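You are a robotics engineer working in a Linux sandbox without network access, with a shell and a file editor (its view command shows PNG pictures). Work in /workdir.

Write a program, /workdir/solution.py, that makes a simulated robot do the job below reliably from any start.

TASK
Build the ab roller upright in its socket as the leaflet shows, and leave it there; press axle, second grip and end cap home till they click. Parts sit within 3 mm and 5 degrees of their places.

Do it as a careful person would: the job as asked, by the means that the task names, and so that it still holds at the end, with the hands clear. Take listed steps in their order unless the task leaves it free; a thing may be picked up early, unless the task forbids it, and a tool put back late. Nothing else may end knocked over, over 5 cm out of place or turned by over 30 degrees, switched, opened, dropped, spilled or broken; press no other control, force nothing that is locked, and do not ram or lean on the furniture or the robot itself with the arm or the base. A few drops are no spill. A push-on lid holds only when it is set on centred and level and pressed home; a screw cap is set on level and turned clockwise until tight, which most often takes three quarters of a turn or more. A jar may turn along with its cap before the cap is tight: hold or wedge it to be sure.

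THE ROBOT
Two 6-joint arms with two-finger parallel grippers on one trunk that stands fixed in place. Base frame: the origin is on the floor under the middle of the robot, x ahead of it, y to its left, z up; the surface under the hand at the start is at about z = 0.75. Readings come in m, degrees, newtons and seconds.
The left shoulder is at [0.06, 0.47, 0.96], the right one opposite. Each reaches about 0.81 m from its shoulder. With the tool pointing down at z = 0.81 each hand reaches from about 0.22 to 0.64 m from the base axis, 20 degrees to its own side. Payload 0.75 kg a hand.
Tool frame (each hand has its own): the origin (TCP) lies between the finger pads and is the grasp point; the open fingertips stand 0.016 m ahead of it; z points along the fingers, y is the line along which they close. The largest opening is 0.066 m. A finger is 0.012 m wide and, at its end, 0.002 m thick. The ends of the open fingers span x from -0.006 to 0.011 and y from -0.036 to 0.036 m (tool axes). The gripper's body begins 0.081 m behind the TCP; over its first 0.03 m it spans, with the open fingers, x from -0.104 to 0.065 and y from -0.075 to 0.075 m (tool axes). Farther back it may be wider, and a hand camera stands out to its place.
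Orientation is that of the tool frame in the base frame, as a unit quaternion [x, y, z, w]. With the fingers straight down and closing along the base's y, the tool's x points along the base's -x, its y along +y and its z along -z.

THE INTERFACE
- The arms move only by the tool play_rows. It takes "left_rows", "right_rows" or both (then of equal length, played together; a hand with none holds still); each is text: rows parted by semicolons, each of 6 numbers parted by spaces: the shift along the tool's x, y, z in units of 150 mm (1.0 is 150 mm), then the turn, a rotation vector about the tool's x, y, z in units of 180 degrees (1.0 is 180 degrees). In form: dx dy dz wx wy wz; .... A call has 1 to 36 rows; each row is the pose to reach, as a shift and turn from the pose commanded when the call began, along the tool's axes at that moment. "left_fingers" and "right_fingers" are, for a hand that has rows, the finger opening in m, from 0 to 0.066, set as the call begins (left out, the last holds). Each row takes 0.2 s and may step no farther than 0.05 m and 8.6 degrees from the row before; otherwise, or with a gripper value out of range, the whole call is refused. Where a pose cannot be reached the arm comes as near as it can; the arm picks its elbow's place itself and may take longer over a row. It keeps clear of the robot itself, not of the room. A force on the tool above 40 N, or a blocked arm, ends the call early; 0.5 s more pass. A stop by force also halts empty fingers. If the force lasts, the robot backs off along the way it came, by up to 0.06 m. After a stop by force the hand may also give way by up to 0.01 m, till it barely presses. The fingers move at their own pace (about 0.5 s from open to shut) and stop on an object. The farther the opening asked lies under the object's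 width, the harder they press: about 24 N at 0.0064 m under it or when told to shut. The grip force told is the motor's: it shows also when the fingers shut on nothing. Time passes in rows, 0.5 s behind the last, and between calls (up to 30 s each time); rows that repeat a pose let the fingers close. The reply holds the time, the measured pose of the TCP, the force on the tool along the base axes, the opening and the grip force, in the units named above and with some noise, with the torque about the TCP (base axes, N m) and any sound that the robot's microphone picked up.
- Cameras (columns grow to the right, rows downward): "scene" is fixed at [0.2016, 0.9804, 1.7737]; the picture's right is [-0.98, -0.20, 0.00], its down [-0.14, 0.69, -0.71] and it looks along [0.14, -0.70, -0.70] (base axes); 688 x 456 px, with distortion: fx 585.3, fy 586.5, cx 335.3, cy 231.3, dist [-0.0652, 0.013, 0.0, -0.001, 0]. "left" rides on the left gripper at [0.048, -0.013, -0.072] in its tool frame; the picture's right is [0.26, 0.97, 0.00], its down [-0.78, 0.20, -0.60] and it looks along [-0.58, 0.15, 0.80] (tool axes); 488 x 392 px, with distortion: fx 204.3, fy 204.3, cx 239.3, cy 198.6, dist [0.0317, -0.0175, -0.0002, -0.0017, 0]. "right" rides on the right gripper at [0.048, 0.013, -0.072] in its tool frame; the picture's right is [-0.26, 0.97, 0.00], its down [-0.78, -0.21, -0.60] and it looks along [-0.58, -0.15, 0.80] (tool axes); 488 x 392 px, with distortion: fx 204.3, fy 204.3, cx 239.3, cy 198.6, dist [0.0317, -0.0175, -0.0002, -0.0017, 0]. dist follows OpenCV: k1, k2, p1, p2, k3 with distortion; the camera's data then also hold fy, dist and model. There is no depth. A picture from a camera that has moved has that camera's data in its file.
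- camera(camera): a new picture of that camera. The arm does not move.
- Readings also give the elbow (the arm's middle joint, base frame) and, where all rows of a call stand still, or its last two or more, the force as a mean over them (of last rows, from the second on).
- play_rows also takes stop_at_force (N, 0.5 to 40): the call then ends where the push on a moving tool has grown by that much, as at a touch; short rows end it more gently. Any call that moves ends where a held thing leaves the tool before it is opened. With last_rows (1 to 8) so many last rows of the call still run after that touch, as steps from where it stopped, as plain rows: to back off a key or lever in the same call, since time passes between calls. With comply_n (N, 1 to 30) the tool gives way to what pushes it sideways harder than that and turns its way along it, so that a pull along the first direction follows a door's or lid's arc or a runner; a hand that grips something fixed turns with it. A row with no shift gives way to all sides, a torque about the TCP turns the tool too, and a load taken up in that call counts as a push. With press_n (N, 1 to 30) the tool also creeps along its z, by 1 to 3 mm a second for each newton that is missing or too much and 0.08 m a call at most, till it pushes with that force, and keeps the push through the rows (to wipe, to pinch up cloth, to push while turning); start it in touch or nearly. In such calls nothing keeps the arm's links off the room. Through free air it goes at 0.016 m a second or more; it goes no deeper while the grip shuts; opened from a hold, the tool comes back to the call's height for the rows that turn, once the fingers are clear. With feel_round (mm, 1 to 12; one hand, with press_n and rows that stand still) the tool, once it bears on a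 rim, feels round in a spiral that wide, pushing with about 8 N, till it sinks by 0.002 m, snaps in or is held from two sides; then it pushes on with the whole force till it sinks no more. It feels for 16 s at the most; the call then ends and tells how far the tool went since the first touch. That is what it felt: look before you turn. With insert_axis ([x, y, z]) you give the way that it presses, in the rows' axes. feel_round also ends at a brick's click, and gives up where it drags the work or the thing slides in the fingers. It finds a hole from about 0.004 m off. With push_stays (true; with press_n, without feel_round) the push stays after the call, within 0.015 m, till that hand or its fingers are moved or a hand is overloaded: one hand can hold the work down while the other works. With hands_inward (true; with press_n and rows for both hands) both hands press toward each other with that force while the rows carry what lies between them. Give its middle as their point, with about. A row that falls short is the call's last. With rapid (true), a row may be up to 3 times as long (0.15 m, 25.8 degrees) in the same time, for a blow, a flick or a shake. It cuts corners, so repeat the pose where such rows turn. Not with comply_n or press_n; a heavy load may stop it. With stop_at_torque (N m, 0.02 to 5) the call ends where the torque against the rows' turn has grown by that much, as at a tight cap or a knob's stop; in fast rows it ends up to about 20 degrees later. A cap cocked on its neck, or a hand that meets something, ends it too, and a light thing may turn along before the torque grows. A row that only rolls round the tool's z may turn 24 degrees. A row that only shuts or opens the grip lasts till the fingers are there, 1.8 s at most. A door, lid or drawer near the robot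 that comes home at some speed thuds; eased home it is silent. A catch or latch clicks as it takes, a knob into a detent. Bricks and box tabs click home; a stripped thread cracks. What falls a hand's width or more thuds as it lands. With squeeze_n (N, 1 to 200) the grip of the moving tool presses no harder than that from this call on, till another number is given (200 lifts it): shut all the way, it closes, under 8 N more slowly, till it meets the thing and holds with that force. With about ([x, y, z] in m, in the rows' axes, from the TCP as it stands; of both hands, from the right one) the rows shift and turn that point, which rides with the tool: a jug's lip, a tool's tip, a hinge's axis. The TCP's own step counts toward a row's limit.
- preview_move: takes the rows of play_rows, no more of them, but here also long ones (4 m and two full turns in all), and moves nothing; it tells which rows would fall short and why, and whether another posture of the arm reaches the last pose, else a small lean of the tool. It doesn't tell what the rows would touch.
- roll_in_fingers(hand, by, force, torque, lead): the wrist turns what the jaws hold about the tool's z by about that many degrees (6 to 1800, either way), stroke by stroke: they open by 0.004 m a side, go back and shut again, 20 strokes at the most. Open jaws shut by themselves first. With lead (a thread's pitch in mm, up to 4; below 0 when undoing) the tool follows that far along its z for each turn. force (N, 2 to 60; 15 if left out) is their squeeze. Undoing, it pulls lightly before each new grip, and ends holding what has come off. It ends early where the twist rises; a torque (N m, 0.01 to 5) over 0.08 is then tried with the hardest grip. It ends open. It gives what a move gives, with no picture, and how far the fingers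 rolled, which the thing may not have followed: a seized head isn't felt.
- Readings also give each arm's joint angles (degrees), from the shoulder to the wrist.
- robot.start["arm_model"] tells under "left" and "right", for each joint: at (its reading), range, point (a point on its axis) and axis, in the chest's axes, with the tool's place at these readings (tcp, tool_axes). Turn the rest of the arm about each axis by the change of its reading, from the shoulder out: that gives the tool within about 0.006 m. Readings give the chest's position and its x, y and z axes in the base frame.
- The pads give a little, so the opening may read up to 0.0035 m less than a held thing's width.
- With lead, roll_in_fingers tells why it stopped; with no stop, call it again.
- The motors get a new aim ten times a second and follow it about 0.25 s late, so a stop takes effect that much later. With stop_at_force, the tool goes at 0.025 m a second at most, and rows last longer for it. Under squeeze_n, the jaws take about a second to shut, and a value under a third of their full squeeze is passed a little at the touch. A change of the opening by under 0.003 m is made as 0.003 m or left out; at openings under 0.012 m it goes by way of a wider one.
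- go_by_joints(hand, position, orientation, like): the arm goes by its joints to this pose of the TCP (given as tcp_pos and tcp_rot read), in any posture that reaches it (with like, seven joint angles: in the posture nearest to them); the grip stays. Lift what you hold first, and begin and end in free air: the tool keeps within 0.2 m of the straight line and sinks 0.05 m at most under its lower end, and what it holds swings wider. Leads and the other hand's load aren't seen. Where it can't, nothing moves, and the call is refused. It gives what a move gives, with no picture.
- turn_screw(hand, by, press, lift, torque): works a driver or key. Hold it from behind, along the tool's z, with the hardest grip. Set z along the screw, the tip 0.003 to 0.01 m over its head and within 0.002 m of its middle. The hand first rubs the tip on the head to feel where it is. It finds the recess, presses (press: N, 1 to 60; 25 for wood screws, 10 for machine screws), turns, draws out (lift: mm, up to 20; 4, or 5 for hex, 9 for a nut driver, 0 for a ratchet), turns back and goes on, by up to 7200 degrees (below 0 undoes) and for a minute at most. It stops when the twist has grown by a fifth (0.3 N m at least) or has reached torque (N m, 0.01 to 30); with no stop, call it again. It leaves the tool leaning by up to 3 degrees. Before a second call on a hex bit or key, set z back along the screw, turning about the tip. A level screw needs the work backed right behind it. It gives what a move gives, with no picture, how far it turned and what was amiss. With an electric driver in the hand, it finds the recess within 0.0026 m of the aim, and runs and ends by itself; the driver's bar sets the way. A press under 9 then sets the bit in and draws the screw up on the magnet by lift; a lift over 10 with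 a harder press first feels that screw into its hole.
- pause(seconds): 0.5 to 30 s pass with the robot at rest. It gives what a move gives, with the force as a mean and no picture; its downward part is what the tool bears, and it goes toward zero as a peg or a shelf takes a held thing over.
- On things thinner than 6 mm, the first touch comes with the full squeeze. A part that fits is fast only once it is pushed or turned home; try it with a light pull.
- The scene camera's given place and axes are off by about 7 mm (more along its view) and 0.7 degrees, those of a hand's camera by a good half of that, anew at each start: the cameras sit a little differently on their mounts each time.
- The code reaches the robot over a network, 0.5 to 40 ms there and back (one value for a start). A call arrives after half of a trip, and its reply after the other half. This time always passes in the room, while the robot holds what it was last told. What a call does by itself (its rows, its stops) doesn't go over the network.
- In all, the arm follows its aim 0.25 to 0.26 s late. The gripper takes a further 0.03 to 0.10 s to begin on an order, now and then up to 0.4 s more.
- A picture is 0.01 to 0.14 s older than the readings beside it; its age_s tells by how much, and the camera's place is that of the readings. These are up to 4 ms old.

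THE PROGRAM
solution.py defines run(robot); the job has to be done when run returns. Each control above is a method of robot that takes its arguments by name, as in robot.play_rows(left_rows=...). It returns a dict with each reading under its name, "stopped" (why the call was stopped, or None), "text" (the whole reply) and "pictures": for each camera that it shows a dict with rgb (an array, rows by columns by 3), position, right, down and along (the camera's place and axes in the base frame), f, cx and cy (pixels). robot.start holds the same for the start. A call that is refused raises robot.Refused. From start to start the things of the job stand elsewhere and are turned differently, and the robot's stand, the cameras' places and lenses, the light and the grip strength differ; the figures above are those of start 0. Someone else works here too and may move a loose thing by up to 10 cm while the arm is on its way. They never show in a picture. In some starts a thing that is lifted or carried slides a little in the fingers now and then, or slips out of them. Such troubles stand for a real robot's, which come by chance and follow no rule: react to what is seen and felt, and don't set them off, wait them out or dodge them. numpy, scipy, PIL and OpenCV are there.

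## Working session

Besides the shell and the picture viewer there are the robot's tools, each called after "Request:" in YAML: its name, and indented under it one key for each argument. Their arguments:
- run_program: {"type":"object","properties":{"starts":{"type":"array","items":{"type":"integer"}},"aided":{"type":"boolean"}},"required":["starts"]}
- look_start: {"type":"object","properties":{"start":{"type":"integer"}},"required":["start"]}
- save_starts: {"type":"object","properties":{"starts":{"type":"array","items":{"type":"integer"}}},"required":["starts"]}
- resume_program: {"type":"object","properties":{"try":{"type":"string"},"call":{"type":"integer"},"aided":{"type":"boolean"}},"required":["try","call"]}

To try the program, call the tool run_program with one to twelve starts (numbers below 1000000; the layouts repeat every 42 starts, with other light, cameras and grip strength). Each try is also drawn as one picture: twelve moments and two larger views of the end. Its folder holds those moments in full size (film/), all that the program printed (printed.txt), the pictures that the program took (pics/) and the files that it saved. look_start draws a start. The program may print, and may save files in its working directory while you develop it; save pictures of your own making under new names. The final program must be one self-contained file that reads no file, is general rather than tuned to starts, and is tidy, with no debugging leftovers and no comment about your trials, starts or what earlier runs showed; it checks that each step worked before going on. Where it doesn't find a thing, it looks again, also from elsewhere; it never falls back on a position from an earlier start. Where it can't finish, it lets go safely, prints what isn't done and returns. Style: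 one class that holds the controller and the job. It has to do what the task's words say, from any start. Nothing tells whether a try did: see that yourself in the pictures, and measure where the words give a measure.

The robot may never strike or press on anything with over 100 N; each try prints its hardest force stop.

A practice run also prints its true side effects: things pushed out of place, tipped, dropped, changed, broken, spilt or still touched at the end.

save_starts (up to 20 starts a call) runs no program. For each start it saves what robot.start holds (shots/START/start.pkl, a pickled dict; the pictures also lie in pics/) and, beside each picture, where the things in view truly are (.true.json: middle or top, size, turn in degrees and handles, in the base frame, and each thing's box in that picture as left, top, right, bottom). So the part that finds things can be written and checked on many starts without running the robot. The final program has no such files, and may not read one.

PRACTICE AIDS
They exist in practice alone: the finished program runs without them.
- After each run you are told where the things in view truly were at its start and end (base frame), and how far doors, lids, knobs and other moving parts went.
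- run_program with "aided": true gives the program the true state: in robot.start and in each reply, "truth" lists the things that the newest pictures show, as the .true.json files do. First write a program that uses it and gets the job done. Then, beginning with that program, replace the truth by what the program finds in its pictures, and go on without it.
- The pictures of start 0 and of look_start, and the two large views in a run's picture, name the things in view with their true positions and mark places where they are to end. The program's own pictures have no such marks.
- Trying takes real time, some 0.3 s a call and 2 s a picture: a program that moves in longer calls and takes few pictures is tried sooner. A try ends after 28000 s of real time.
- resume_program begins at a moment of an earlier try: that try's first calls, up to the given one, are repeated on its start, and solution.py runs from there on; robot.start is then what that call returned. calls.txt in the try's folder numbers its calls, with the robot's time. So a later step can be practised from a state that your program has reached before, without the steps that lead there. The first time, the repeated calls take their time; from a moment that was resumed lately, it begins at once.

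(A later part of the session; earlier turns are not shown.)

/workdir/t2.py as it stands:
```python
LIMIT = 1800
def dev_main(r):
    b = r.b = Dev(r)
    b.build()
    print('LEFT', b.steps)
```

Request:
run_program:
  starts: [8,0,16]
  aided: true

```text
start 8: the program ran to its end; ended at 535 s after 218 calls; force stops 0; side effects: none; picture: runs/018_start8/film.png
truly, at the start (base frame, m): hand guard middle [0.496, 0.118, 0.768], turned -92.0 degrees; roller wheel middle [0.423, 0.327, 0.776], turned 116.0 degrees; wheel spacer middle [0.379, -0.023, 0.77], turned -140.0 degrees; roller wheel middle [0.436, -0.325, 0.776], turned 26.0 degrees; hand guard middle [0.415, -0.09, 0.768], turned -92.0 degrees; roller axle middle [0.332, 0.023, 0.78], turned 178.0 degrees; bare roller grip middle [0.531, -0.113, 0.778], turned -170.0 degrees; grip end cap middle [0.37, -0.153, 0.769], turned 150.0 degrees; capped roller grip middle [0.443, 0.014, 0.812], turned -92.0 degrees; ab roller board middle [0.423, 0.015, 0.773], turned -92.0 degrees; ab roller leaflet middle [0.727, -0.107, 0.883], turned -106.0 degrees
truly, at the end (base frame, m): hand guard middle [0.496, 0.118, 0.768], turned -92.0 degrees; roller wheel middle [0.423, 0.327, 0.776], turned 115.0 degrees; wheel spacer middle [0.375, 0.182, 0.77], turned -138.0 degrees; roller wheel middle [0.436, -0.325, 0.776], turned 26.0 degrees; hand guard middle [0.443, 0.014, 0.868], turned -152.0 degrees; roller axle middle [0.443, 0.014, 0.911], turned -20.0 degrees; bare roller grip middle [0.45, -0.183, 0.778], turned -49.0 degrees; grip end cap middle [0.37, -0.153, 0.769], turned 150.0 degrees; capped roller grip middle [0.443, 0.014, 0.812], turned -92.0 degrees; ab roller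 board middle [0.423, 0.015, 0.773], turned -92.0 degrees; red gym shorts middle [0.825, 0.466, 0.782], its own corners (two of the hem, then the upper outer ends) [[0.782, 0.475, 0.751], [0.79, 0.352, 0.751], [0.896, 0.347, 0.756], [0.923, 0.475, 0.752]], the middle of its top edge [0.852, 0.391, 0.751], 18% lying open

start 0: the program ran to its end; ended at 505 s after 210 calls; force stops 0; side effects: none; picture: runs/018_start0/film.png
truly, at the start (base frame, m): hand guard middle [0.529, 0.064, 0.768], turned -100.0 degrees; roller wheel middle [0.525, 0.312, 0.776], turned 61.0 degrees; wheel spacer middle [0.405, -0.015, 0.77], turned 20.0 degrees; roller wheel middle [0.433, -0.368, 0.776], turned -169.0 degrees; hand guard middle [0.398, -0.135, 0.768], turned -122.0 degrees; roller axle middle [0.353, -0.006, 0.78], turned 170.0 degrees; bare roller grip middle [0.576, -0.092, 0.775], turned 69.0 degrees; grip end cap middle [0.329, -0.196, 0.769], turned 61.0 degrees; capped roller grip middle [0.461, -0.031, 0.812], turned -100.0 degrees; ab roller board middle [0.441, -0.027, 0.773], turned -100.0 degrees
truly, at the end (base frame, m): hand guard middle [0.461, -0.031, 0.868], turned -83.0 degrees; roller wheel middle [0.525, 0.312, 0.776], turned 61.0 degrees; wheel spacer middle [0.514, 0.158, 0.77], turned 60.0 degrees; roller wheel middle [0.432, -0.368, 0.776], turned -169.0 degrees; hand guard middle [0.398, -0.135, 0.768], turned -122.0 degrees; roller axle middle [0.461, -0.031, 0.911], turned -28.0 degrees; bare roller grip middle [0.426, -0.222, 0.778], turned -32.0 degrees; grip end cap middle [0.329, -0.196, 0.769], turned 61.0 degrees; capped roller grip middle [0.461, -0.031, 0.812], turned -100.0 degrees; ab roller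 board middle [0.441, -0.027, 0.773], turned -100.0 degrees; ab roller leaflet middle [0.74, -0.127, 0.883], turned -99.0 degrees

start 16: the program ran to its end; ended at 981 s after 483 calls; force stops 0; side effects: none; picture: runs/018_start16/film.png
truly, at the start (base frame, m): hand guard middle [0.397, 0.062, 0.768], turned 22.0 degrees; roller wheel middle [0.391, 0.219, 0.776], turned -133.0 degrees; wheel spacer middle [0.279, 0.014, 0.77], turned -122.0 degrees; roller wheel middle [0.351, -0.402, 0.776], turned 98.0 degrees; hand guard middle [0.331, -0.138, 0.768], turned -117.0 degrees; roller axle middle [0.236, -0.054, 0.78], turned -180.0 degrees; bare roller grip middle [0.428, -0.014, 0.778], turned 82.0 degrees; grip end cap middle [0.324, -0.256, 0.769], turned -158.0 degrees; capped roller grip middle [0.347, -0.059, 0.812], turned -90.0 degrees; ab roller board middle [0.327, -0.059, 0.773], turned -90.0 degrees; ab roller leaflet middle [0.616, -0.149, 0.883], turned -86.0 degrees
truly, at the end (base frame, m): hand guard middle [0.347, -0.059, 0.952], turned 51.0 degrees; roller wheel middle [0.347, -0.059, 0.888], turned -65.0 degrees; wheel spacer middle [0.348, -0.059, 0.91], turned 93.0 degrees; roller wheel middle [0.348, -0.059, 0.932], turned -123.0 degrees; hand guard middle [0.347, -0.06, 0.868], turned 152.0 degrees; bare roller grip middle [0.347, -0.06, 1.008], turned 94.0 degrees; grip end cap middle [0.347, -0.06, 1.053], turned -48.0 degrees
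```

```bash
cd /workdir; sed 's/ w[0-9][0-9]//g' v/dry0.txt v/dry1.txt; cat runs/018_start8/dev.txt | cut -c1-220
```

```text
0 ok 586s cpu7 ax:R70/0.4 gu:L35/0.8 >(7) gr:R100/2.7 >(inf) sp:L35/0.6 wh:R35/0.5 sp:L35/1.2 wh:L35/1.1 gu:R35/0.8 gr:R80/0.6 ca:R35/0.8
1 FAIL RuntimeError('the wheel cannot be got at') 380s cpu6 ax:L70/0.4 gu:L35/0.6 >(inf) ca:R30/0.3 >(inf) gr:L70/5.2 >(inf) sp:L35/0.9 wh:L35/0.5 sp:L30/0.2 >none
2 FAIL RuntimeError('the wheel cannot be got at') 350s cpu6 ax:R70/0.5 gu:L35/0.8 >(inf) gr:R90/4.3 >(inf) sp:L35/1.5 wh:L35/0.6 sp:L30/0.4 >none
3 ok 515s cpu6 ax:R70/0.4 gu:R35/0.6 wh:L35/0.5 sp:L40/1.5 wh:R35/0.4 gu:R35/0.4 gr:L80/2.6 ca:R40/1.2
4 FAIL RuntimeError('the wheel cannot be got at') 181s cpu4 ax:R70/0.4 gu:R35/0.7 >(inf) gu:L35/0.2 >none
5 ok 645s cpu8 ax:R80/0.6 gu:R35/0.8 >(inf) gr:R60/1.4 >(inf) gu:L35/0.2 wh:R35/0.7 sp:R30/0.5 >(inf) wh:L35/0.3 wh:R35/0.3 gu:R35/0.7 gr:R80/0.8 ca:R30/0.5
6 ok 567s cpu15 ax:R60/0.9 gu:R35/1.3 >(inf) sp:L30/0.5 wh:L35/0.5 sp:L35/0.8 wh:R35/0.5 gu:L40/0.8 gr:R100/1.2 ca:R30/0.5
7 ok 567s cpu6 ax:R70/0.7 gu:R35/0.5 wh:L35/0.6 sp:L35/1.2 wh:R35/0.4 gu:L40/1.0 gr:R70/1.0 ca:R40/1.2
8 ok 550s cpu8 ax:R70/0.6 gu:R35/0.5 >(inf) sp:L30/0.2 wh:L35/0.5 sp:L30/0.4 wh:R35/0.4 gu:L40/0.8 gr:R100/5.1 ca:R40/1.3
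9 ok 576s cpu7 ax:L70/0.4 gu:L35/0.7 >(inf) sp:L30/0.3 wh:L35/0.6 sp:L30/0.4 wh:R35/1.0 gu:R35/0.8 gr:R70/0.4 ca:L30/0.7
10 ok 589s cpu9 ax:R70/0.4 gu:R35/0.7 >(inf) gr:L70/3.6 >(inf) sp:L30/0.2 wh:R35/0.5 sp:R30/0.6 wh:L35/0.5 gu:L35/0.5 gr:L70/0.5 ca:R30/0.4
11 FAIL RuntimeError('the grip cannot be got at') 139s cpu1 ax:R70/0.4 gu:R35/0.6 >none
12 FAIL RuntimeError('the grip cannot be got at') 138s cpu2 ax:R80/0.5 gu:R35/0.8 >none
13 ok 563s cpu8 ax:R80/0.6 gu:R35/0.7 >(inf) wh:L35/0.3 wh:R35/1.3 sp:R30/0.4 wh:R35/0.5 gu:L40/1.7 gr:R100/1.3 ca:R30/0.4
14 ok 670s cpu8 ax:R80/0.6 gu:R35/0.7 >(inf) gr:R90/2.1 >(inf) sp:L30/0.5 wh:R35/0.7 sp:R30/0.9 >(inf) wh:L35/0.3 wh:R35/0.8 gu:R35/0.5 gr:L70/0.6 ca:R30/0.6
15 ok 553s cpu6 ax:R70/0.5 gu:L35/0.5 wh:L35/0.7 sp:R40/3.6 wh:R35/0.4 gu:R35/0.5 gr:R60/2.4 ca:R30/0.4
16 ok 605s cpu8 ax:R70/1.8 gu:R35/0.7 >(6) gr:L90/1.6 >(inf) sp:L30/0.3 wh:L35/0.5 sp:L30/0.5 wh:R35/0.5 gu:L35/0.4 gr:L100/0.9 ca:R30/0.4
17 ok 552s cpu6 ax:R70/0.4 gu:R35/0.5 >(inf) sp:L30/0.2 wh:L35/0.5 sp:L30/0.4 wh:R35/0.5 gu:L40/0.9 gr:R70/2.1 ca:L40/1.2
18 ok 586s cpu6 ax:R70/0.4 gu:R35/1.6 >(inf) wh:L35/0.3 >(inf) sp:R30/0.7 wh:R35/0.9 sp:R30/0.4 wh:R35/0.4 gu:R35/0.5 gr:R70/2.5 ca:R30/0.4
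19 ok 648s cpu8 ax:R60/0.9 gu:L35/0.6 >(inf) gr:L90/3.4 >(inf) sp:L35/1.2 wh:R35/0.6 sp:L30/0.6 wh:L35/0.5 gu:L35/0.6 gr:L70/0.4 ca:R30/0.4
20 ok 566s cpu7 ax:R70/0.4 gu:L35/0.6 >(inf) gr:L80/3.5 >(inf) sp:L30/0.3 wh:L35/0.5 sp:L30/0.4 wh:R35/0.6 gu:R40/2.7 gr:R70/0.6 ca:R40/1.4
21 FAIL RuntimeError('the grip cannot be got at') 138s cpu1 ax:R70/0.5 gu:L35/0.5 >none
22 ok 554s cpu8 ax:R70/0.4 gu:R35/0.6 >(inf) sp:L35/0.7 wh:L35/0.5 sp:L30/0.4 wh:R35/0.4 gu:L35/0.4 gr:L90/3.0 ca:R30/0.4
23 FAIL RuntimeError('the grip cannot be got at') 140s cpu2 ax:R70/3.0 gu:R35/0.5 >none
24 FAIL RuntimeError('the wheel cannot be got at') 319s cpu7 ax:L70/0.4 gu:L35/0.7 >(inf) sp:L30/0.3 wh:L35/0.7 sp:L30/0.6 >none
25 FAIL RuntimeError('the wheel cannot be got at') 313s cpu4 ax:R70/0.5 gu:L35/0.7 >(inf) gr:L80/2.4 wh:L35/0.6 sp:L40/2.0 >none
26 ok 553s cpu9 ax:R70/0.4 gu:R35/0.6 >(inf) sp:R30/0.2 wh:R35/0.5 sp:L30/0.4 wh:L35/0.5 gu:L35/0.4 gr:R50/2.2 ca:R30/0.5
27 ok 599s cpu18 ax:L70/1.0 gu:L35/0.9 >(inf) sp:L30/2.3 wh:L35/0.7 sp:L30/0.2 wh:R35/1.2 gu:L40/1.0 gr:R70/4.2 ca:L30/1.2
28 ok 538s cpu7 ax:R70/1.0 gu:R35/0.7 wh:R35/0.6 sp:L30/0.5 wh:L35/0.4 gu:L35/0.5 gr:R100/0.9 ca:R30/0.7
29 ok 554s cpu7 ax:R70/0.5 gu:L45/3.0 >(inf) wh:L35/0.3 wh:R35/0.6 sp:L45/2.6 wh:R35/0.4 gu:R35/0.7 gr:R50/1.0 ca:R30/0.5
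30 ok 556s cpu10 ax:L70/0.4 gu:L35/0.9 >(inf) sp:L30/0.3 wh:L35/0.6 sp:L30/0.4 wh:R35/0.4 gu:R35/1.4 gr:L100/1.1 ca:L35/0.8
31 ok 586s cpu9 ax:R70/1.4 gu:R40/1.0 >(inf) gr:L50/1.5 >(inf) sp:L30/0.6 wh:L35/0.5 sp:L30/0.4 wh:R35/1.8 gu:L40/0.8 gr:L70/0.7 ca:L30/0.8
32 ok 574s cpu7 ax:R70/0.4 gu:L35/0.5 >(inf) sp:L35/0.7 wh:R35/0.5 sp:L30/0.6 wh:L35/0.4 gu:L35/0.3 gr:R60/1.0 ca:R30/0.5
33 ok 592s cpu8 ax:R70/0.6 gu:R35/0.7 >(inf) gr:L70/0.3 wh:R35/0.6 sp:L30/0.4 wh:L35/0.4 gu:L40/0.8 gr:L70/0.5 ca:R30/0.5
34 ok 538s cpu7 ax:R70/0.4 gu:L35/0.7 wh:R35/1.8 sp:L40/2.0 wh:L35/0.5 gu:R40/1.4 gr:R100/4.3 ca:R45/2.5
35 FAIL RuntimeError('the wheel cannot be got at') 148s cpu1 ax:R70/0.4 gu:R35/0.6 >none
36 ok 562s cpu7 ax:R70/1.6 gu:R35/0.8 >(inf) sp:L30/0.1 wh:R35/0.7 sp:R30/0.5 wh:R35/0.6 gu:R30/1.5 gr:R70/0.5 ca:R10/3.2
37 ok 523s cpu7 ax:R70/0.4 gu:R35/0.7 wh:L35/2.1 sp:R30/0.3 wh:R35/0.4 gu:R35/0.3 gr:R50/1.3 ca:R30/0.4
38 ok 532s cpu7 ax:R70/0.4 gu:R35/0.7 wh:L35/0.5 sp:R30/0.4 wh:R35/0.5 gu:L40/0.8 gr:R70/0.4 ca:R30/0.4
39 ok 588s cpu7 ax:L70/1.5 gu:R35/0.5 >(inf) gr:L100/0.9 wh:L35/1.1 sp:L30/0.5 wh:R35/0.6 gu:L40/1.0 gr:R70/0.5 ca:R40/1.4
socket [441.7  19.1 778.9] ax [-0.  0. 90.] 0.99 0
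stack [441.6  19.1 811.9] ax [-0.  -0.  89.9] 0.99 0
wheel [418.  331.5 775.9] ax [ 0.   0.1 89.9] 0.92 -19
wheel [ 438.7 -320.5  776. ] ax [-0.3  0.  89.7] 0.90 -19
spacer [377.9 -18.7 770.2] ax [-0.4 -0.1 89.6] 0.96 0
cap [ 370.2 -148.7  769.2] ax [-0.  -0.1 89.9] 0.99 0
guard [493.8 123.1 768.2] ax [-0.5  0.2 89.5] 0.90 0
guard [414.5 -85.4 768. ] ax [-0.2  0.3 89.6] 0.90 0
grip [ 531.  -107.4  778.3] ax [-10.6  79.4  -0.3] 0.95 -66
axle [330.8  26.2 779.8] ax [ -1.2 -88.8  -0. ] 0.60 89
left [-0.07  0.5  -0.63  1.93  2.6   4.52] [0.24 0.37 0.07 0.05 0.01 0.03] [ 0.25 -4.67  2.23]
right [ 0.63 -0.03 -0.25  0.21 -0.79  1.84] [-0.62 -0.38  0.31 -0.63  0.33  0.12] [ 0.   -3.44  3.69]
#76 pick axle [330.8  26.2 779.8] ax [ -1.2 -88.8  -0. ] right 0.6854 70 [ 56.73  41.92  83.1   16.78  39.04 -43.68]
  [o001] #79 hover axle [330.4  25.9 779.1] ax [ -1.3 -88.7   0.1] 0.6473 [-0.49 -0.36 -0.67 -0.12  0.   -0.13]
  [o002] #81 hover axle [330.3  24.7 779.9] ax [ -1.2 -88.8   0.3] 0.6694 [-0.55 -1.5   0.2  -0.27  0.01 -0.01]
#85 shut 0.0147 [-0.41  0.44  0.2   0.09  0.06  0.17]
#88 over 0.2902 [ 68.87  44.33  58.58 -72.81  73.06 -84.5 ]
#88 watch [-0.01 -0.9  -0.43] 0.1871 1 0.9
  [o003] #91 measure [ -1.2    1.62 125.88   0.09   0.53  -6.02] slid [ 0.02 -0.21 -0.43  0.03 -0.52  0.08] [ 0.09 -0.08] [0.8  0.33 0.5  0.9 ]
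  [o004] #94 measure [ -0.19  -1.23 106.94   0.02   0.37  -5.88] slid [ 0.52 -0.34  0.87  0.03  0.19  0.09] [ 0.01 -0.06] [0.77 0.79 0.8  0.88]
  [o005] #97 measure [ -0.01  -0.91 106.3   -0.03   0.17  -5.86] slid [-0.01 -0.08  0.    0.03 -0.09  0.08] [-0.04 -0.14] [0.8  0.77 0.8  0.88]
  [o006] #104 measure [ 0.12 -0.85 90.22 -0.32 -0.16 -6.02] slid [-0.91  0.41  0.13 -0.05  0.04 -0.14] [-0.03 -0.38] [0.79 0.74 0.83 0.9 ]
#105 lower 0.0745 [-0.07 -0.67 -1.62 -0.18 -0.1  -0.  ] [-0.1 -0.5  1.2]
#106 lower 0.057 [ 0.3  -0.31  0.79 -0.22 -0.26 -0.02] [-1.2  0.7  1.9]
#107 press 3 [ 0.28  0.49  2.7  -0.28 -0.25  0.27] [1.29 5.11 3.34] 0
#108 press 6 [ 0.38  0.59  2.6  -0.28 -0.25  0.3 ] [1.76 4.07 6.39] 0
#109 press 9 [ 0.38  0.69  2.5  -0.36 -0.2   0.38] [2.15 5.56 8.42] 0
#110 press 12 [ 0.47  0.7   2.51  0.13 -0.14  0.45] [ 2.8   7.05 12.28] 0
#111 press 15 [0.27 0.8  2.42 0.25 0.08 0.38] [-0.86 -4.5  15.61] 0
#112 press 18 [0.17 0.9  2.32 0.21 0.24 0.37] [-0.94 -3.72 18.02] 0
#113 press 21 [0.57 1.01 1.93 0.13 0.24 0.38] [-1.33 -5.13 20.54] 0
#114 press 24 [ 0.46  1.01 -0.69  0.1   0.33  0.34] [-0.03 -0.57 21.73] 0
#115 press 27 [ 0.17  0.42 -7.71  0.12  0.81  0.22] [ 1.11  1.54 22.09] 1
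  [o007] #121 seated [ 0.08 -0.1   4.08 -0.16  0.05  0.  ] 0.8535 [-0.02 -0.07]
#125 pick guard [414.5 -85.4 768. ] ax [-0.2  0.3 89.6] right 0.5205 35 [  34.83   43.32   86.29   45.46   50.35 -105.14]
  [o008] #128 hover guard [414.3 -84.7 767.5] ax [-0.2  0.2 89.7] 0.8677 [-0.17  0.67 -0.48  0.13  0.01  0.  ]
  [o009] #130 hover guard [414.1 -85.3 767.8] ax [-0.2 -0.  89.8] 0.9206 [-0.34 -0.01 -0.22  0.31  0.07  0.  ]
#135 shut 0.0522 [-0.24  0.   -0.46 -0.06  0.05 -0.28]
#138 over 0.1602 [51.94 30.38 54.7  -1.89 60.8   1.  ]
#138 watch [ 0.5  -0.77 -0.4 ] 0.199 1 -0.8763
  [o010] #142 measure [  0.61  -0.15 271.09   0.25   0.27 -59.95] slid [-0.26 -0.47 -0.28 -0.18  0.05  0.13] [-0.1  0.1] [0.67 0.9  0.8  0.85]
  [o011] #145 measure [  0.05   0.95 246.71   0.41  -0.31 -59.99] slid [-0.78  0.39  0.03  0.   -0.51 -0.  ] [-0.12  0.17] [0.67 0.89 0.79 0.83]
  [o012] #149 measure [ -0.53   0.85 234.81   0.24  -0.24 -60.06] slid [ 0.29 -0.09 -0.06 -0.03  0.2   0.02] [-0.01  0.27] [0.75 0.79 0.81 0.85]
#151 lower 0.2045 [ 0.01  0.14  1.18  0.19 -0.19  0.03] [-1.7 -1.7  1.1]
#154 lower 0.175 [ 0.03 -0.01 -2.87 -0.12  0.12 -0.07] [ 4.6  5.7 -1.8]
#155 lower 0.1455 [ 0.22 -0.59  1.32 -0.09 -0.19 -0.09] [0.4 0.5 3.2]
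#158 lower 0.116 [ 0.03 -0.06 -2.82 -0.06 -0.05 -0.07] [ 2.9  4.  -2.1]
  [o013] #163 seated [-0.27  0.15  0.44 -0.02 -0.01  0.  ] 0.7506 [-0.02  0.15]
#167 detour grip [ 531.  -107.4  778.3] ax [-10.6  79.4  -0.3] 5.339 5.403 ('right', np.float64(2.2), np.float64(0.5), array([ 0.05, -0.16,  0.02]))
#167 pick grip [ 531.  -107.4  778.3] ax [-10.6  79.4  -0.3] right 2.206 90 [ 41.04  58.14  48.91  -5.89  64.58 122.56]
  [o014] #170 hover grip [ 530.8 -107.7  778.4] ax [-10.8  79.2  -0.3] 0.9466 [-0.25 -0.3   0.04 -0.01 -0.    0.18]
  [o015] #172 hover grip [ 530.3 -108.   778.9] ax [-10.9  79.1  -0.4] 0.9564 [-0.78 -0.55  0.58 -0.05 -0.01  0.29]
#176 shut 0.0323 [ 1.26 -0.57 -0.54 -0.06 -0.17 -0.24]
#183 detour spacer [377.9 -18.7 770.2] ax [-0.4 -0.1 89.6] 5.619 1.451 ('left', np.float64(0.2), np.float64(0.4), array([-0.07,  0.17,  0.  ]))
#183 pick spacer [377.9 -18.7 770.2] ax [-0.4 -0.1 89.6] left 0.2262 30 [-66.99  54.75  60.53  34.03  61.89 -92.65]
  [o016] #187 hover spacer [376.9 -18.5 770.9] ax [-0.4 -0.1 89.5] 0.8933 [-0.95  0.17  0.68  0.03 -0.01  0.  ]
  [o017] #189 hover spacer [376.6 -18.7 770.6] ax [-0.4 -0.1 89.5] 0.92 [-1.26 -0.02  0.46  0.05 -0.01  0.  ]
#199 shut 0.0301 [ 0.4  -0.68 -0.85 -0.09 -0.05 -0.24]
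#208 pick wheel [418.  331.5 775.9] ax [ 0.   0.1 89.9] left 0.5437 35 [ -36.94   21.48  128.51   70.32   32.7  -124.81]
  [o018] #211 hover wheel [417.7 331.6 775.7] ax [ 0.   0.1 89.9] 0.9843 [-0.3   0.09 -0.2  -0.02 -0.01 -0.67]
  [o019] #213 hover wheel [417.6 331.9 776. ] ax [ 0.1  0.1 89.8] 0.985 [-0.37  0.41  0.15 -0.06  0.09 -0.27]
#217 shut 0.0374 [-0.3  -0.07 -0.49 -0.02  0.2  -0.02]
Traceback (most recent call last):
  File "solution.py", line 1470, in run
    try: dev_main(r)
         ~~~~~~~~^^^
  File "solution.py", line 1512, in dev_main
    b.build()
    ~~~~~~~^^
  File "solution.py", line 1439, in build
    self.advance()
    ~~~~~~~~~~~~^^
  File "solution.py", line 1420, in advance
    self.pick(part, plan)
    ~~~~~~~~~^^^^^^^^^^^^
  File "solution.py", line 1231, in pick
    raise RuntimeError(f"the fingers missed the {part.kind}")
RuntimeError: the fingers missed the wheel

real 515 cpu 41
```

```bash
cd /workdir && ls && wc -l src/* dev.py t2.py && ls runs | tail
```

```text
an1.py
an2.py
an3.py
an4.py
an5.py
an6.py
an7.py
an8.py
base.py
core.py
dev.py
dry.py
fake.py
final.py
jl.py
kin.py
lg.py
mk.sh
mont.py
pics
poses.pkl
replay.py
runs
shots
solution.py
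src
start0
t1.py
t2.py
t3.py
tr.py
tw.py
v
vis0.py
zoom.py
  411 src/a_geom.py
  370 src/b_vision.py
  153 src/c_motion.py
  192 src/d_look.py
  315 src/e_job.py
   67 dev.py
    5 t2.py
 1513 total
015_start2
016_start1
016_start2
017_start3
017_start4
017_start5
017_start6
018_start0
018_start16
018_start8
```

```bash
cd /workdir && cat src/a_geom.py
```

```text
"""Build the twin-wheel ab roller upright in its socket.

The hand cameras first survey the board. The parts have known shapes, so the same
pictures also calibrate each arm's joint offsets and camera mount. Every part is then
picked by the hand that suits it best and lined up over the stack while the other hand
watches from the side. Lengths are in metres, angles in radians, poses are 4 x 4 matrices.
"""
from itertools import product
from types import SimpleNamespace as Record

import cv2
import numpy as np
from scipy.spatial.distance import cdist
from scipy.spatial.transform import Rotation

MM = 0.001
DEG = np.pi / 180
X, Y, Z = np.eye(3)

# ---------------------------------------------------------------- the robot

SIDES = {"left": 1, "right": -1}
SHOULDER = np.array([0.06, 0.47, 0.96])
UPPER_ARM, FOREARM, HAND, CROOK = 0.30583, 0.30009, 0.19976, 11.207 * DEG
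JOINT_LOW = np.array([-110, -70, 27, -168, 13, -168]) * DEG
JOINT_HIGH = np.array([110, 67, 160, 168, 102, 168]) * DEG
# How far a joint rests off its command under gravity, and to either side of that by friction:
# a fixed amount, and an amount for each metre of leverage that the hand's weight has on the joint.
JOINT_SAG = np.array([[0, 0.2, -0.2, 0, 0, 0], [0, -2.4, -0.8, -2.3, -1.4, 0]]) * DEG
JOINT_PLAY = np.array([[0.13, 0, 0.2, 0.15, 0.18, 0.05], [0, 1.45, 0.4, 0, 0, 0]]) * DEG
JOINT_STIFFNESS = np.array([43, 265, 227, 78, 37, 10.0])  # N m / rad
WIDE_OPEN = 0.066
PARKING = np.array([0.25, 0.55, 1.05])
# How far off things may be: an arm's joint readings and camera mount, and a single picture beyond that.
ARM_DOUBT = np.r_[np.array([0.6, 0.6, 0.6, 3, 3, 3]) * DEG, [1 * MM] * 3, [0.3 * DEG] * 3]
VIEW_DOUBT = np.repeat([0.25 * MM, 0.06 * DEG], 3)

# Tool-frame geometry in mm. For a finger, y counts outward from its pad.
FINGER_EDGE = np.array([(13.03, 11.8, -6.01), (8.67, 0.36, 17.56), (-1.18, -0.05, 16.56),
                        (-20.74, 5.31, -38.14)]) * MM - Z * MM
FINGER_HULL = np.array([(-4, -1.5, 18), (10, -1.5, 18), (-4, 3, 18), (10, 3, 18), (-31, 1, -62),
                        (20, 0, -62), (22, 32, -34), (23, 38, -50), (25, 32, -70), (-22, 36, -36)]) * MM
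FINGER_BALLS = np.array([(7.5, 1, 15, 1.5), (-1.5, 1, 15, 1.5), (6, 4, 6, 4), (-1, 4, 6, 4), (4, 7, -6, 8),
                         (-3, 7, -6, 8), (0, 12, -22, 15), (-2, 19, -40, 21), (-4, 19, -60, 25)]) * MM
FINGER_FLAT, FLAT_TILT = np.array([12.5, 0, -5]) * MM, 79.5 * DEG  # a spot on their flat side; the tilt that levels it
BODY_BALLS = np.array([(0, -56, -98, 32), (0, -20, -102, 30), (0, 20, -102, 30), (0, 56, -98, 32),
                       (0, 0, -140, 42), (0, 0, -190, 45), (-45, 0, -118, 26), (-85, 0, -118, 36),
                       (56, 0, -82, 26)]) * MM

# ---------------------------------------------------------------- the kit

TABLE_Z, BOARD_Z = 0.750, 0.762
NOTHING, DARK, STEEL, WOOD, ORANGE, YELLOW, RED = range(7)

# Every part is turned about its z axis: a list of (material, closed profile of (r, z) in mm).
SHAPES = {
    "socket": [(WOOD, [(18.8, 0), (31.9, 0), (31.9, 33.8), (18.8, 33.8)])],
    "stack": [(DARK, [(0, 0), (17.1, 0), (17.1, 96), (17.4, 100), (0, 100)])],
    "axle": [(STEEL, [(0, 0), (4.7, 0), (6, 1.3), (6, 45), (8, 45), (8, 184.5), (5.7, 187), (0, 187)])],
    "guard": [(DARK, [(9, 0), (26, 0), (27.1, 1.1), (27.1, 10.9), (26, 12), (9, 12), (8.3, 11), (8.3, 1)])],
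    "wheel": [(ORANGE, [(8.5, 0), (17, 0), (17, 28), (8.5, 28)]),
              (ORANGE, [(55, 0.7), (65.8, 0.7), (65.8, 27.3), (55, 27.3)]),
              (DARK, [(65.8, 0.7), (71.7, 0), (75.2, 4.6), (75.2, 23.4), (71.7, 28), (65.8, 27.3)])],
    "spacer": [(YELLOW, [(8.5, 0), (15, 0), (15.7, 1), (15.7, 15), (15, 16), (8.5, 16)])],
    "grip": [(DARK, [(0, 0), (17.1, 0), (17.1, 86), (14, 86), (14, 95), (12.5, 97), (0, 97)])],
    "cap": [(RED, [(0, 0), (17.3, 0), (17.3, 11.7), (15.3, 14), (0, 14)])],
}
LYING = ("axle", "grip")
# The leaflet's steps: the part and the height of its lower end above the board.
STEPS = [("axle", 0.055), ("guard", 0.100), ("wheel", 0.112), ("spacer", 0.140),
         ("wheel", 0.156), ("guard", 0.184), ("grip", 0.196), ("cap", 0.282)]
PRESSED = ("axle", "grip", "cap")
# How a part may be held: its width (mm), heights on its axis (mm), the spot on the pads (tool x and z, mm),
# and tilts of the tool against the part's axis (degrees). Earlier heights and tilts are preferred.
HOLDS = {"axle": (16, (110, 125), (0, 4), (70, 60, 80, 50, 90, 100)),
         "guard": (54, (9,), (3, 11), (35, 40, 30, 25, 45, 20)),
         "wheel": (34, (22,), (3, 10), (35, 30, 25, 20)),
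         "spacer": (31, (11,), (3, 11), (30, 35, 40, 20, 45, 10)),
         "grip": (34, (55, 45, 68), (0, 5), (70, 60, 80, 50, 90, 100)),
         "cap": (34.6, (9,), (3, 11), (30, 35, 40, 20, 45, 10))}
HOVER, HEADROOM, RETREAT = 0.06, 0.028, 0.06  # above a loose part, above the stack, and back from it
# The board and what is fixed to it, in its own frame: origin at the socket, x away from the robot.
BOARD_MIDDLE, BOARD_HALF = np.array([-0.02, 0, -0.006]), np.array([0.13, 0.37, 0.006])
FIXTURES = [((0.065, -0.14, 0.011), (0.008, 0.008, 0.012)), ((-0.112, 0.035, 0.011), (0.017, 0.006, 0.012)),
            ((-0.112, -0.06, 0.011), (0.017, 0.006, 0.012))]
CRADLE = np.array([-0.111, 0.005, 0.018])
LEAFLET_HALF, LEAFLET_SLOPE = np.array([0.141, 0.21, 0.05]), 70 * DEG

# How far a fit may move a part that lies flat: along and about the base's axes.
RESTING = np.array([0.03, 0.03, 0.05 * MM, 0.02 * DEG, 0.02 * DEG, 0])
LEANING = np.array([MM, MM, 0.05 * MM, DEG, DEG, 0])  # the same for the stack, which is loose in its socket
# How a part looks from above: its material, the height of that, and the radii (mm) of it and of its surroundings.
LOOKS = {"socket": (WOOD, 0.792, (21, 30), (46, 60)), "wheel": (ORANGE, 0.789, (56, 64), (69, 78)),
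         "guard": (DARK, 0.771, (12, 26), (34, 42)), "spacer": (YELLOW, 0.775, (8, 15), (26, 34)),
         "cap": (RED, 0.772, (0, 16), (28, 38))}

CONVINCING = 0.45  # the share of its outline that has to show for a part to count as seen
CELL = 0.002
GRID = np.stack(np.meshgrid(np.arange(0.14, 0.84, CELL), np.arange(-0.7, 0.7, CELL), indexing="ij"), -1)


# ---------------------------------------------------------------- geometry

def unit(v):
    return v / np.maximum(np.linalg.norm(v, axis=-1, keepdims=True), 1e-12)


def shift(offset):
    offset = np.asarray(offset, float)
    pose = np.tile(np.eye(4), offset.shape[:-1] + (1, 1))
    pose[..., :3, 3] = offset
    return pose


def turn(axis, angle):
    """Pose(s) turned about a coordinate axis."""
    angle = np.asarray(angle, float)
    i, j = (np.argmax(axis) + 1) % 3, (np.argmax(axis) + 2) % 3
    pose = np.tile(np.eye(4), angle.shape + (1, 1))
    pose[..., i, i] = pose[..., j, j] = np.cos(angle)
    pose[..., j, i] = np.sin(angle)
    pose[..., i, j] = -np.sin(angle)
    return pose


def pose_of(position, axes):
    pose = shift(position)
    pose[..., :3, :3] = axes
    return pose


def twist(motion, pivot):
    """The pose change for a shift and a rotation vector about a pivot."""
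    return pose_of(pivot + motion[:3], Rotation.from_rotvec(motion[3:]).as_matrix()) @ shift(-pivot)


def apply(pose, points):
    return points @ np.swapaxes(pose[..., :3, :3], -1, -2) + (
        pose[:3, 3] if pose.ndim == 2 else pose[..., None, :3, 3])


def local(pose, points):
    return (points - pose[:3, 3]) @ pose[:3, :3]


def lattice(*axes):
    return np.stack(np.meshgrid(*axes, indexing="ij"), -1).reshape(-1, len(axes))


def ramp(value, zero, one):
    return np.clip((value - zero) / (one - zero), 0, 1)


def wrap(angle, period=2 * np.pi):
    return (angle + period / 2) % period - period / 2


def heading(v):
    return np.arctan2(v[..., 1], v[..., 0])


def motion_between(start, end):
    """The shift and the rotation vector that lead from one pose to another."""
    return np.r_[end[:3, 3] - start[:3, 3], Rotation.from_matrix(end[:3, :3] @ start[:3, :3].T).as_rotvec()]


def pose_gap(start, end):
    """How far apart two poses are, with a degree counting as about a millimetre."""
    return np.linalg.norm(motion_between(start, end) * np.repeat([1, 0.05], 3))


def line(start, end, stride):
    """Poses along the straight way, without the first."""
    count = int(pose_gap(start, end) / stride) + 1
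    return np.array([twist(motion_between(start, end) * (k + 1) / count, start[:3, 3]) @ start for k in range(count)])


def from_overhead(poses):
    """For each pose, stations on the way straight down to it."""
    return shift(np.outer([HOVER, 0.025, 0], Z)) @ poses[:, None]


def without(things, *unwanted):
    return [thing for thing in things if not any(thing is other for other in unwanted)]


# ---------------------------------------------------------------- kinematics

def links(arm, q):
    """Frames at the shoulder, the elbow, the wrist and the tool."""
    base = shift(arm.shoulder) @ turn(Z, q[..., 0])
    elbow = base @ turn(Y, q[..., 1] + CROOK) @ shift(UPPER_ARM * Z) @ turn(Y, q[..., 2] - CROOK)
    wrist = elbow @ shift(FOREARM * Z) @ turn(Z, q[..., 3]) @ turn(Y, q[..., 4])
    return base, elbow, wrist, wrist @ shift(HAND * Z) @ turn(Z, q[..., 5])


def forward(arm, q):
    return links(arm, q)[3]


def inverse(arm, tool):
    """Joint angles for tool poses, with the elbow up and the wrist bent forward."""
    wrist = tool[..., :3, 3] - HAND * tool[..., :3, 2] - arm.shoulder
    cosine = ((wrist ** 2).sum(-1) - UPPER_ARM ** 2 - FOREARM ** 2) / (2 * UPPER_ARM * FOREARM)
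    bend = np.arccos(np.clip(cosine, -1, 1))
    lean = (np.arctan2(np.hypot(wrist[..., 0], wrist[..., 1]), wrist[..., 2])
            - np.arctan2(FOREARM * np.sin(bend), UPPER_ARM + FOREARM * np.cos(bend)))
    m = turn(Y, -lean - bend) @ turn(Z, -heading(wrist)) @ tool
    return np.stack([heading(wrist), lean - CROOK, bend + CROOK, heading(m[..., 2]),
                     np.arccos(np.clip(m[..., 2, 2], -1, 1)), np.arctan2(m[..., 2, 1], -m[..., 2, 0])], -1)


def jacobian(arm, q):
    base, elbow, wrist, tool = links(arm, q)
    joints = [(base, 2), (base, 1), (elbow, 1), (elbow, 2), (wrist, 1), (wrist, 2)]
    return np.array([np.r_[np.cross(f[:3, k], tool[:3, 3] - f[:3, 3]), f[:3, k]] for f, k in joints]).T


def sag_and_play(arm, q):
    leverage = -jacobian(arm, q)[2]
    return JOINT_SAG[0] + JOINT_SAG[1] * leverage, JOINT_PLAY[0] + JOINT_PLAY[1] * np.abs(leverage)


def joint_signs(arm):
    """The left arm's readings are mirrored."""
    return np.where([1, 0, 0, 1, 0, 1], -arm.side, 1)


def joint_offsets(arm):
    return (arm.moved * ARM_DOUBT)[:6]


def joints(arm):
    """The true joint angles, as far as the arm is calibrated."""
    return arm.q + joint_offsets(arm)


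def tool_pose(arm):
    return forward(arm, joints(arm))


def mount(arm):
    """The camera's pose in the tool frame."""
    return twist((arm.moved * ARM_DOUBT)[6:], arm.stated_mount[:3, 3]) @ shift(arm.camera_offset) @ arm.stated_mount


def spaced(arm, start, end, stride, eased=False):
    """Postures between two others, without the first, that move the tool by at most a stride each."""
    tools = forward(arm, np.linspace(start, end, 9))
    turns = Rotation.from_matrix(np.swapaxes(tools[:-1, :3, :3], 1, 2) @ tools[1:, :3, :3]).magnitude()
    length = 8 * max(np.linalg.norm(np.diff(tools[:, :3, 3], axis=0), axis=1).max(), 0.33 * turns.max(),
                     0.03 * np.abs(end - start).max())
    paces = np.ones(int(length / stride) + 1)
    if eased:
        paces = np.convolve(paces, np.ones(3))
    return start + np.outer(np.cumsum(paces) / paces.sum(), end - start)


def effort(change):
    return np.linalg.norm(change * [1, 1, 1, 0.4, 0.5, 0.2], axis=-1)


def within_limits(q, leeway=0.0):
    return ((q > JOINT_LOW - leeway) & (q < JOINT_HIGH + leeway)).all(-1)


def strain(q):
    """How awkward postures are: 0 when easy, infinite when out of reach."""
    cost = (2 * ramp(q[..., 2], 55 * DEG, 27 * DEG) ** 2 + 2 * ramp(q[..., 4], 30 * DEG, 13 * DEG) ** 2
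            + ramp(np.abs(q[..., [3, 5]]).max(-1), 145 * DEG, 168 * DEG) + 0.1 * np.abs(q[..., [3, 5]]).sum(-1))
    return np.where(within_limits(q), cost, np.inf)


def arm_balls(arm, q, opening):
    """Balls that cover the arm: centres (postures, balls, 3) and radii. The fingers come first."""
    base, elbow, wrist, tool = links(arm, np.atleast_2d(q))
    finger = FINGER_BALLS + [0, opening / 2, 0, 0]
    hand = np.vstack([finger, finger * [1, -1, 1, 1], BODY_BALLS])
    u = np.linspace(0.1, 1, 5)[:, None]
    bones = [a[:, None, :3, 3] * (1 - u) + b[:, None, :3, 3] * u for a, b in ((wrist, elbow), (base, elbow))]
    return np.concatenate([apply(tool, hand[:, :3])] + bones, 1), np.r_[hand[:, 3], np.full(10, 0.05)]


# ---------------------------------------------------------------- parts

PLATFORM = shift([-0.315, 0, 0.333]), np.array([0.5, 1, 0.5])


def segments(kind, height=0.0):
    """A part's profile as rows of r0, z0, r1, z1, material."""
    return np.array([[*(np.array(profile[k - 1] + profile[k]) * MM + [0, height, 0, height]), material]
                     for material, profile in SHAPES[kind] for k in range(len(profile))])


def new_part(kind, pose):
    profile = segments(kind)
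    radius, length = profile[:, :2].max(0)
    return Record(kind=kind, pose=pose, profile=profile, radius=radius, length=length,
                  drums=[(radius, 0.0, length)], pivot=Z * length / 2, carrier=None)


def add_to(stack, kind, height):
    profile = segments(kind, height)
    radius, top = profile[:, :2].max(0)
    stack.profile, stack.drums = np.vstack([stack.profile, profile]), stack.drums + [(radius, height, top)]
    stack.radius, stack.length = stack.profile[:, :2].max(0)


def stack_before(seat, pose):
    """The stack as it is just before the part with this seat goes on."""
    stack = new_part("stack", pose)
    stack.pivot = np.zeros(3)
    for kind, height in STEPS:
        if height < seat:
            add_to(stack, kind, height)
    return stack


def holds(kind):
    """Tool poses in a part's frame, up to a turn about its axis, each with a cost."""
    _, heights, (x, z), tilts = HOLDS[kind]
    return [(shift(Z * height * MM) @ turn(Y, np.pi - tilt * DEG) @ turn(Z, roll) @ shift([-x * MM, 0, -z * MM]),
             0.2 * i + (0.1 if kind in LYING else 0.4) * k)
            for i, height in enumerate(heights) for k, tilt in enumerate(tilts)
            for roll in ((0, np.pi) if kind in LYING else (0,))]


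def width(part):
    return HOLDS[part.kind][0] * MM


def gape(part):
    """How wide the fingers open around a part."""
    return min(WIDE_OPEN, width(part) + 0.014)


def resting_pose(part):
    """How a part would rest on a level surface, centred over the origin, if turned as little as can be."""
    axis = part.pose[:3, 2]
    level, height = (unit(axis * [1, 1, 0]), part.radius) if part.kind in LYING else (Z, part.length / 2)
    axes = Rotation.align_vectors([level], [axis])[0].as_matrix() @ part.pose[:3, :3]
    return pose_of(Z * height, axes) @ shift(-Z * part.length / 2)


def middle(part):
    return apply(part.pose, Z * part.length / 2)


def lies_flat(part):
    return abs(part.pose[2, 3] - BOARD_Z) < 0.004 and part.pose[2, 2] > np.cos(4 * DEG)


def part_balls(part):
    """Balls that roughly fill a part, in its own frame: centres and one radius."""
    radius = min(part.radius, part.length / 2)
    u = np.linspace(0, 1, 16)
    out = part.radius - radius
    return np.c_[out * np.cos(2 * np.pi * u), out * np.sin(2 * np.pi * u),
                 radius + u * (part.length - 2 * radius)], radius


def outside(excess):
    """Signed distance from how far a point lies beyond each pair of faces."""
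    return np.linalg.norm(np.maximum(excess, 0), axis=-1) + np.minimum(excess.max(-1), 0)


def part_distance(part, points):
    p = local(part.pose, points)
    r, z = np.hypot(p[..., 0], p[..., 1]), p[..., 2]
    return np.min([outside(np.stack([r - radius, np.maximum(low - z, z - high)], -1))
                   for radius, low, high in part.drums], 0)


def box_distance(box, points):
    pose, half = box
    return outside(np.abs(local(pose, points)) - half)


def ray_hits(part, eye, rays):
    """Depth and material where rays from the eye first meet a part."""
    o, rays = local(part.pose, eye), rays @ part.pose[:3, :3]
    depth, material = np.full(len(rays), np.inf), np.zeros(len(rays), int)
    away = o - Z * part.length / 2
    near = away @ away - (rays @ away) ** 2 < part.radius ** 2 + part.length ** 2 / 4
    if near.any():
        dx, dy, dz = rays[near].T[..., None]
        r0, z0, r1, z1, stuff = part.profile.T
        flat = np.abs(z1 - z0) < 1e-9
        slope = (r1 - r0) / np.where(flat, 1, z1 - z0)
        girth = r0 + slope * (o[2] - z0)
        a = dx ** 2 + dy ** 2 - (slope * dz) ** 2
        b = o[0] * dx + o[1] * dy - girth * slope * dz
        with np.errstate(all="ignore"):
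            root = np.sqrt(b * b - a * (o[0] ** 2 + o[1] ** 2 - girth ** 2))
            t = (z0 - o[2]) / dz
            r = np.hypot(o[0] + t * dx, o[1] + t * dy)
            hits = np.where(flat & (t > 0) & ((r - r0) * (r - r1) <= 0), t, np.inf)
            for t in ((-b - root) / a, (-b + root) / a):
                z = o[2] + t * dz
                hits = np.minimum(hits, np.where(~flat & (t > 0) & ((z - z0) * (z - z1) <= 0), t, np.inf))
        depth[near] = hits.min(1)
        material[near] = np.where(np.isfinite(depth[near]), stuff[hits.argmin(1)], NOTHING)
    return depth, material


def cast(parts, eye, rays):
    depth, material = np.array([ray_hits(part, eye, rays) for part in parts]).transpose(1, 0, 2)
    first = depth.argmin(0), np.arange(len(rays))
    return depth[first], material[first].astype(int)
```

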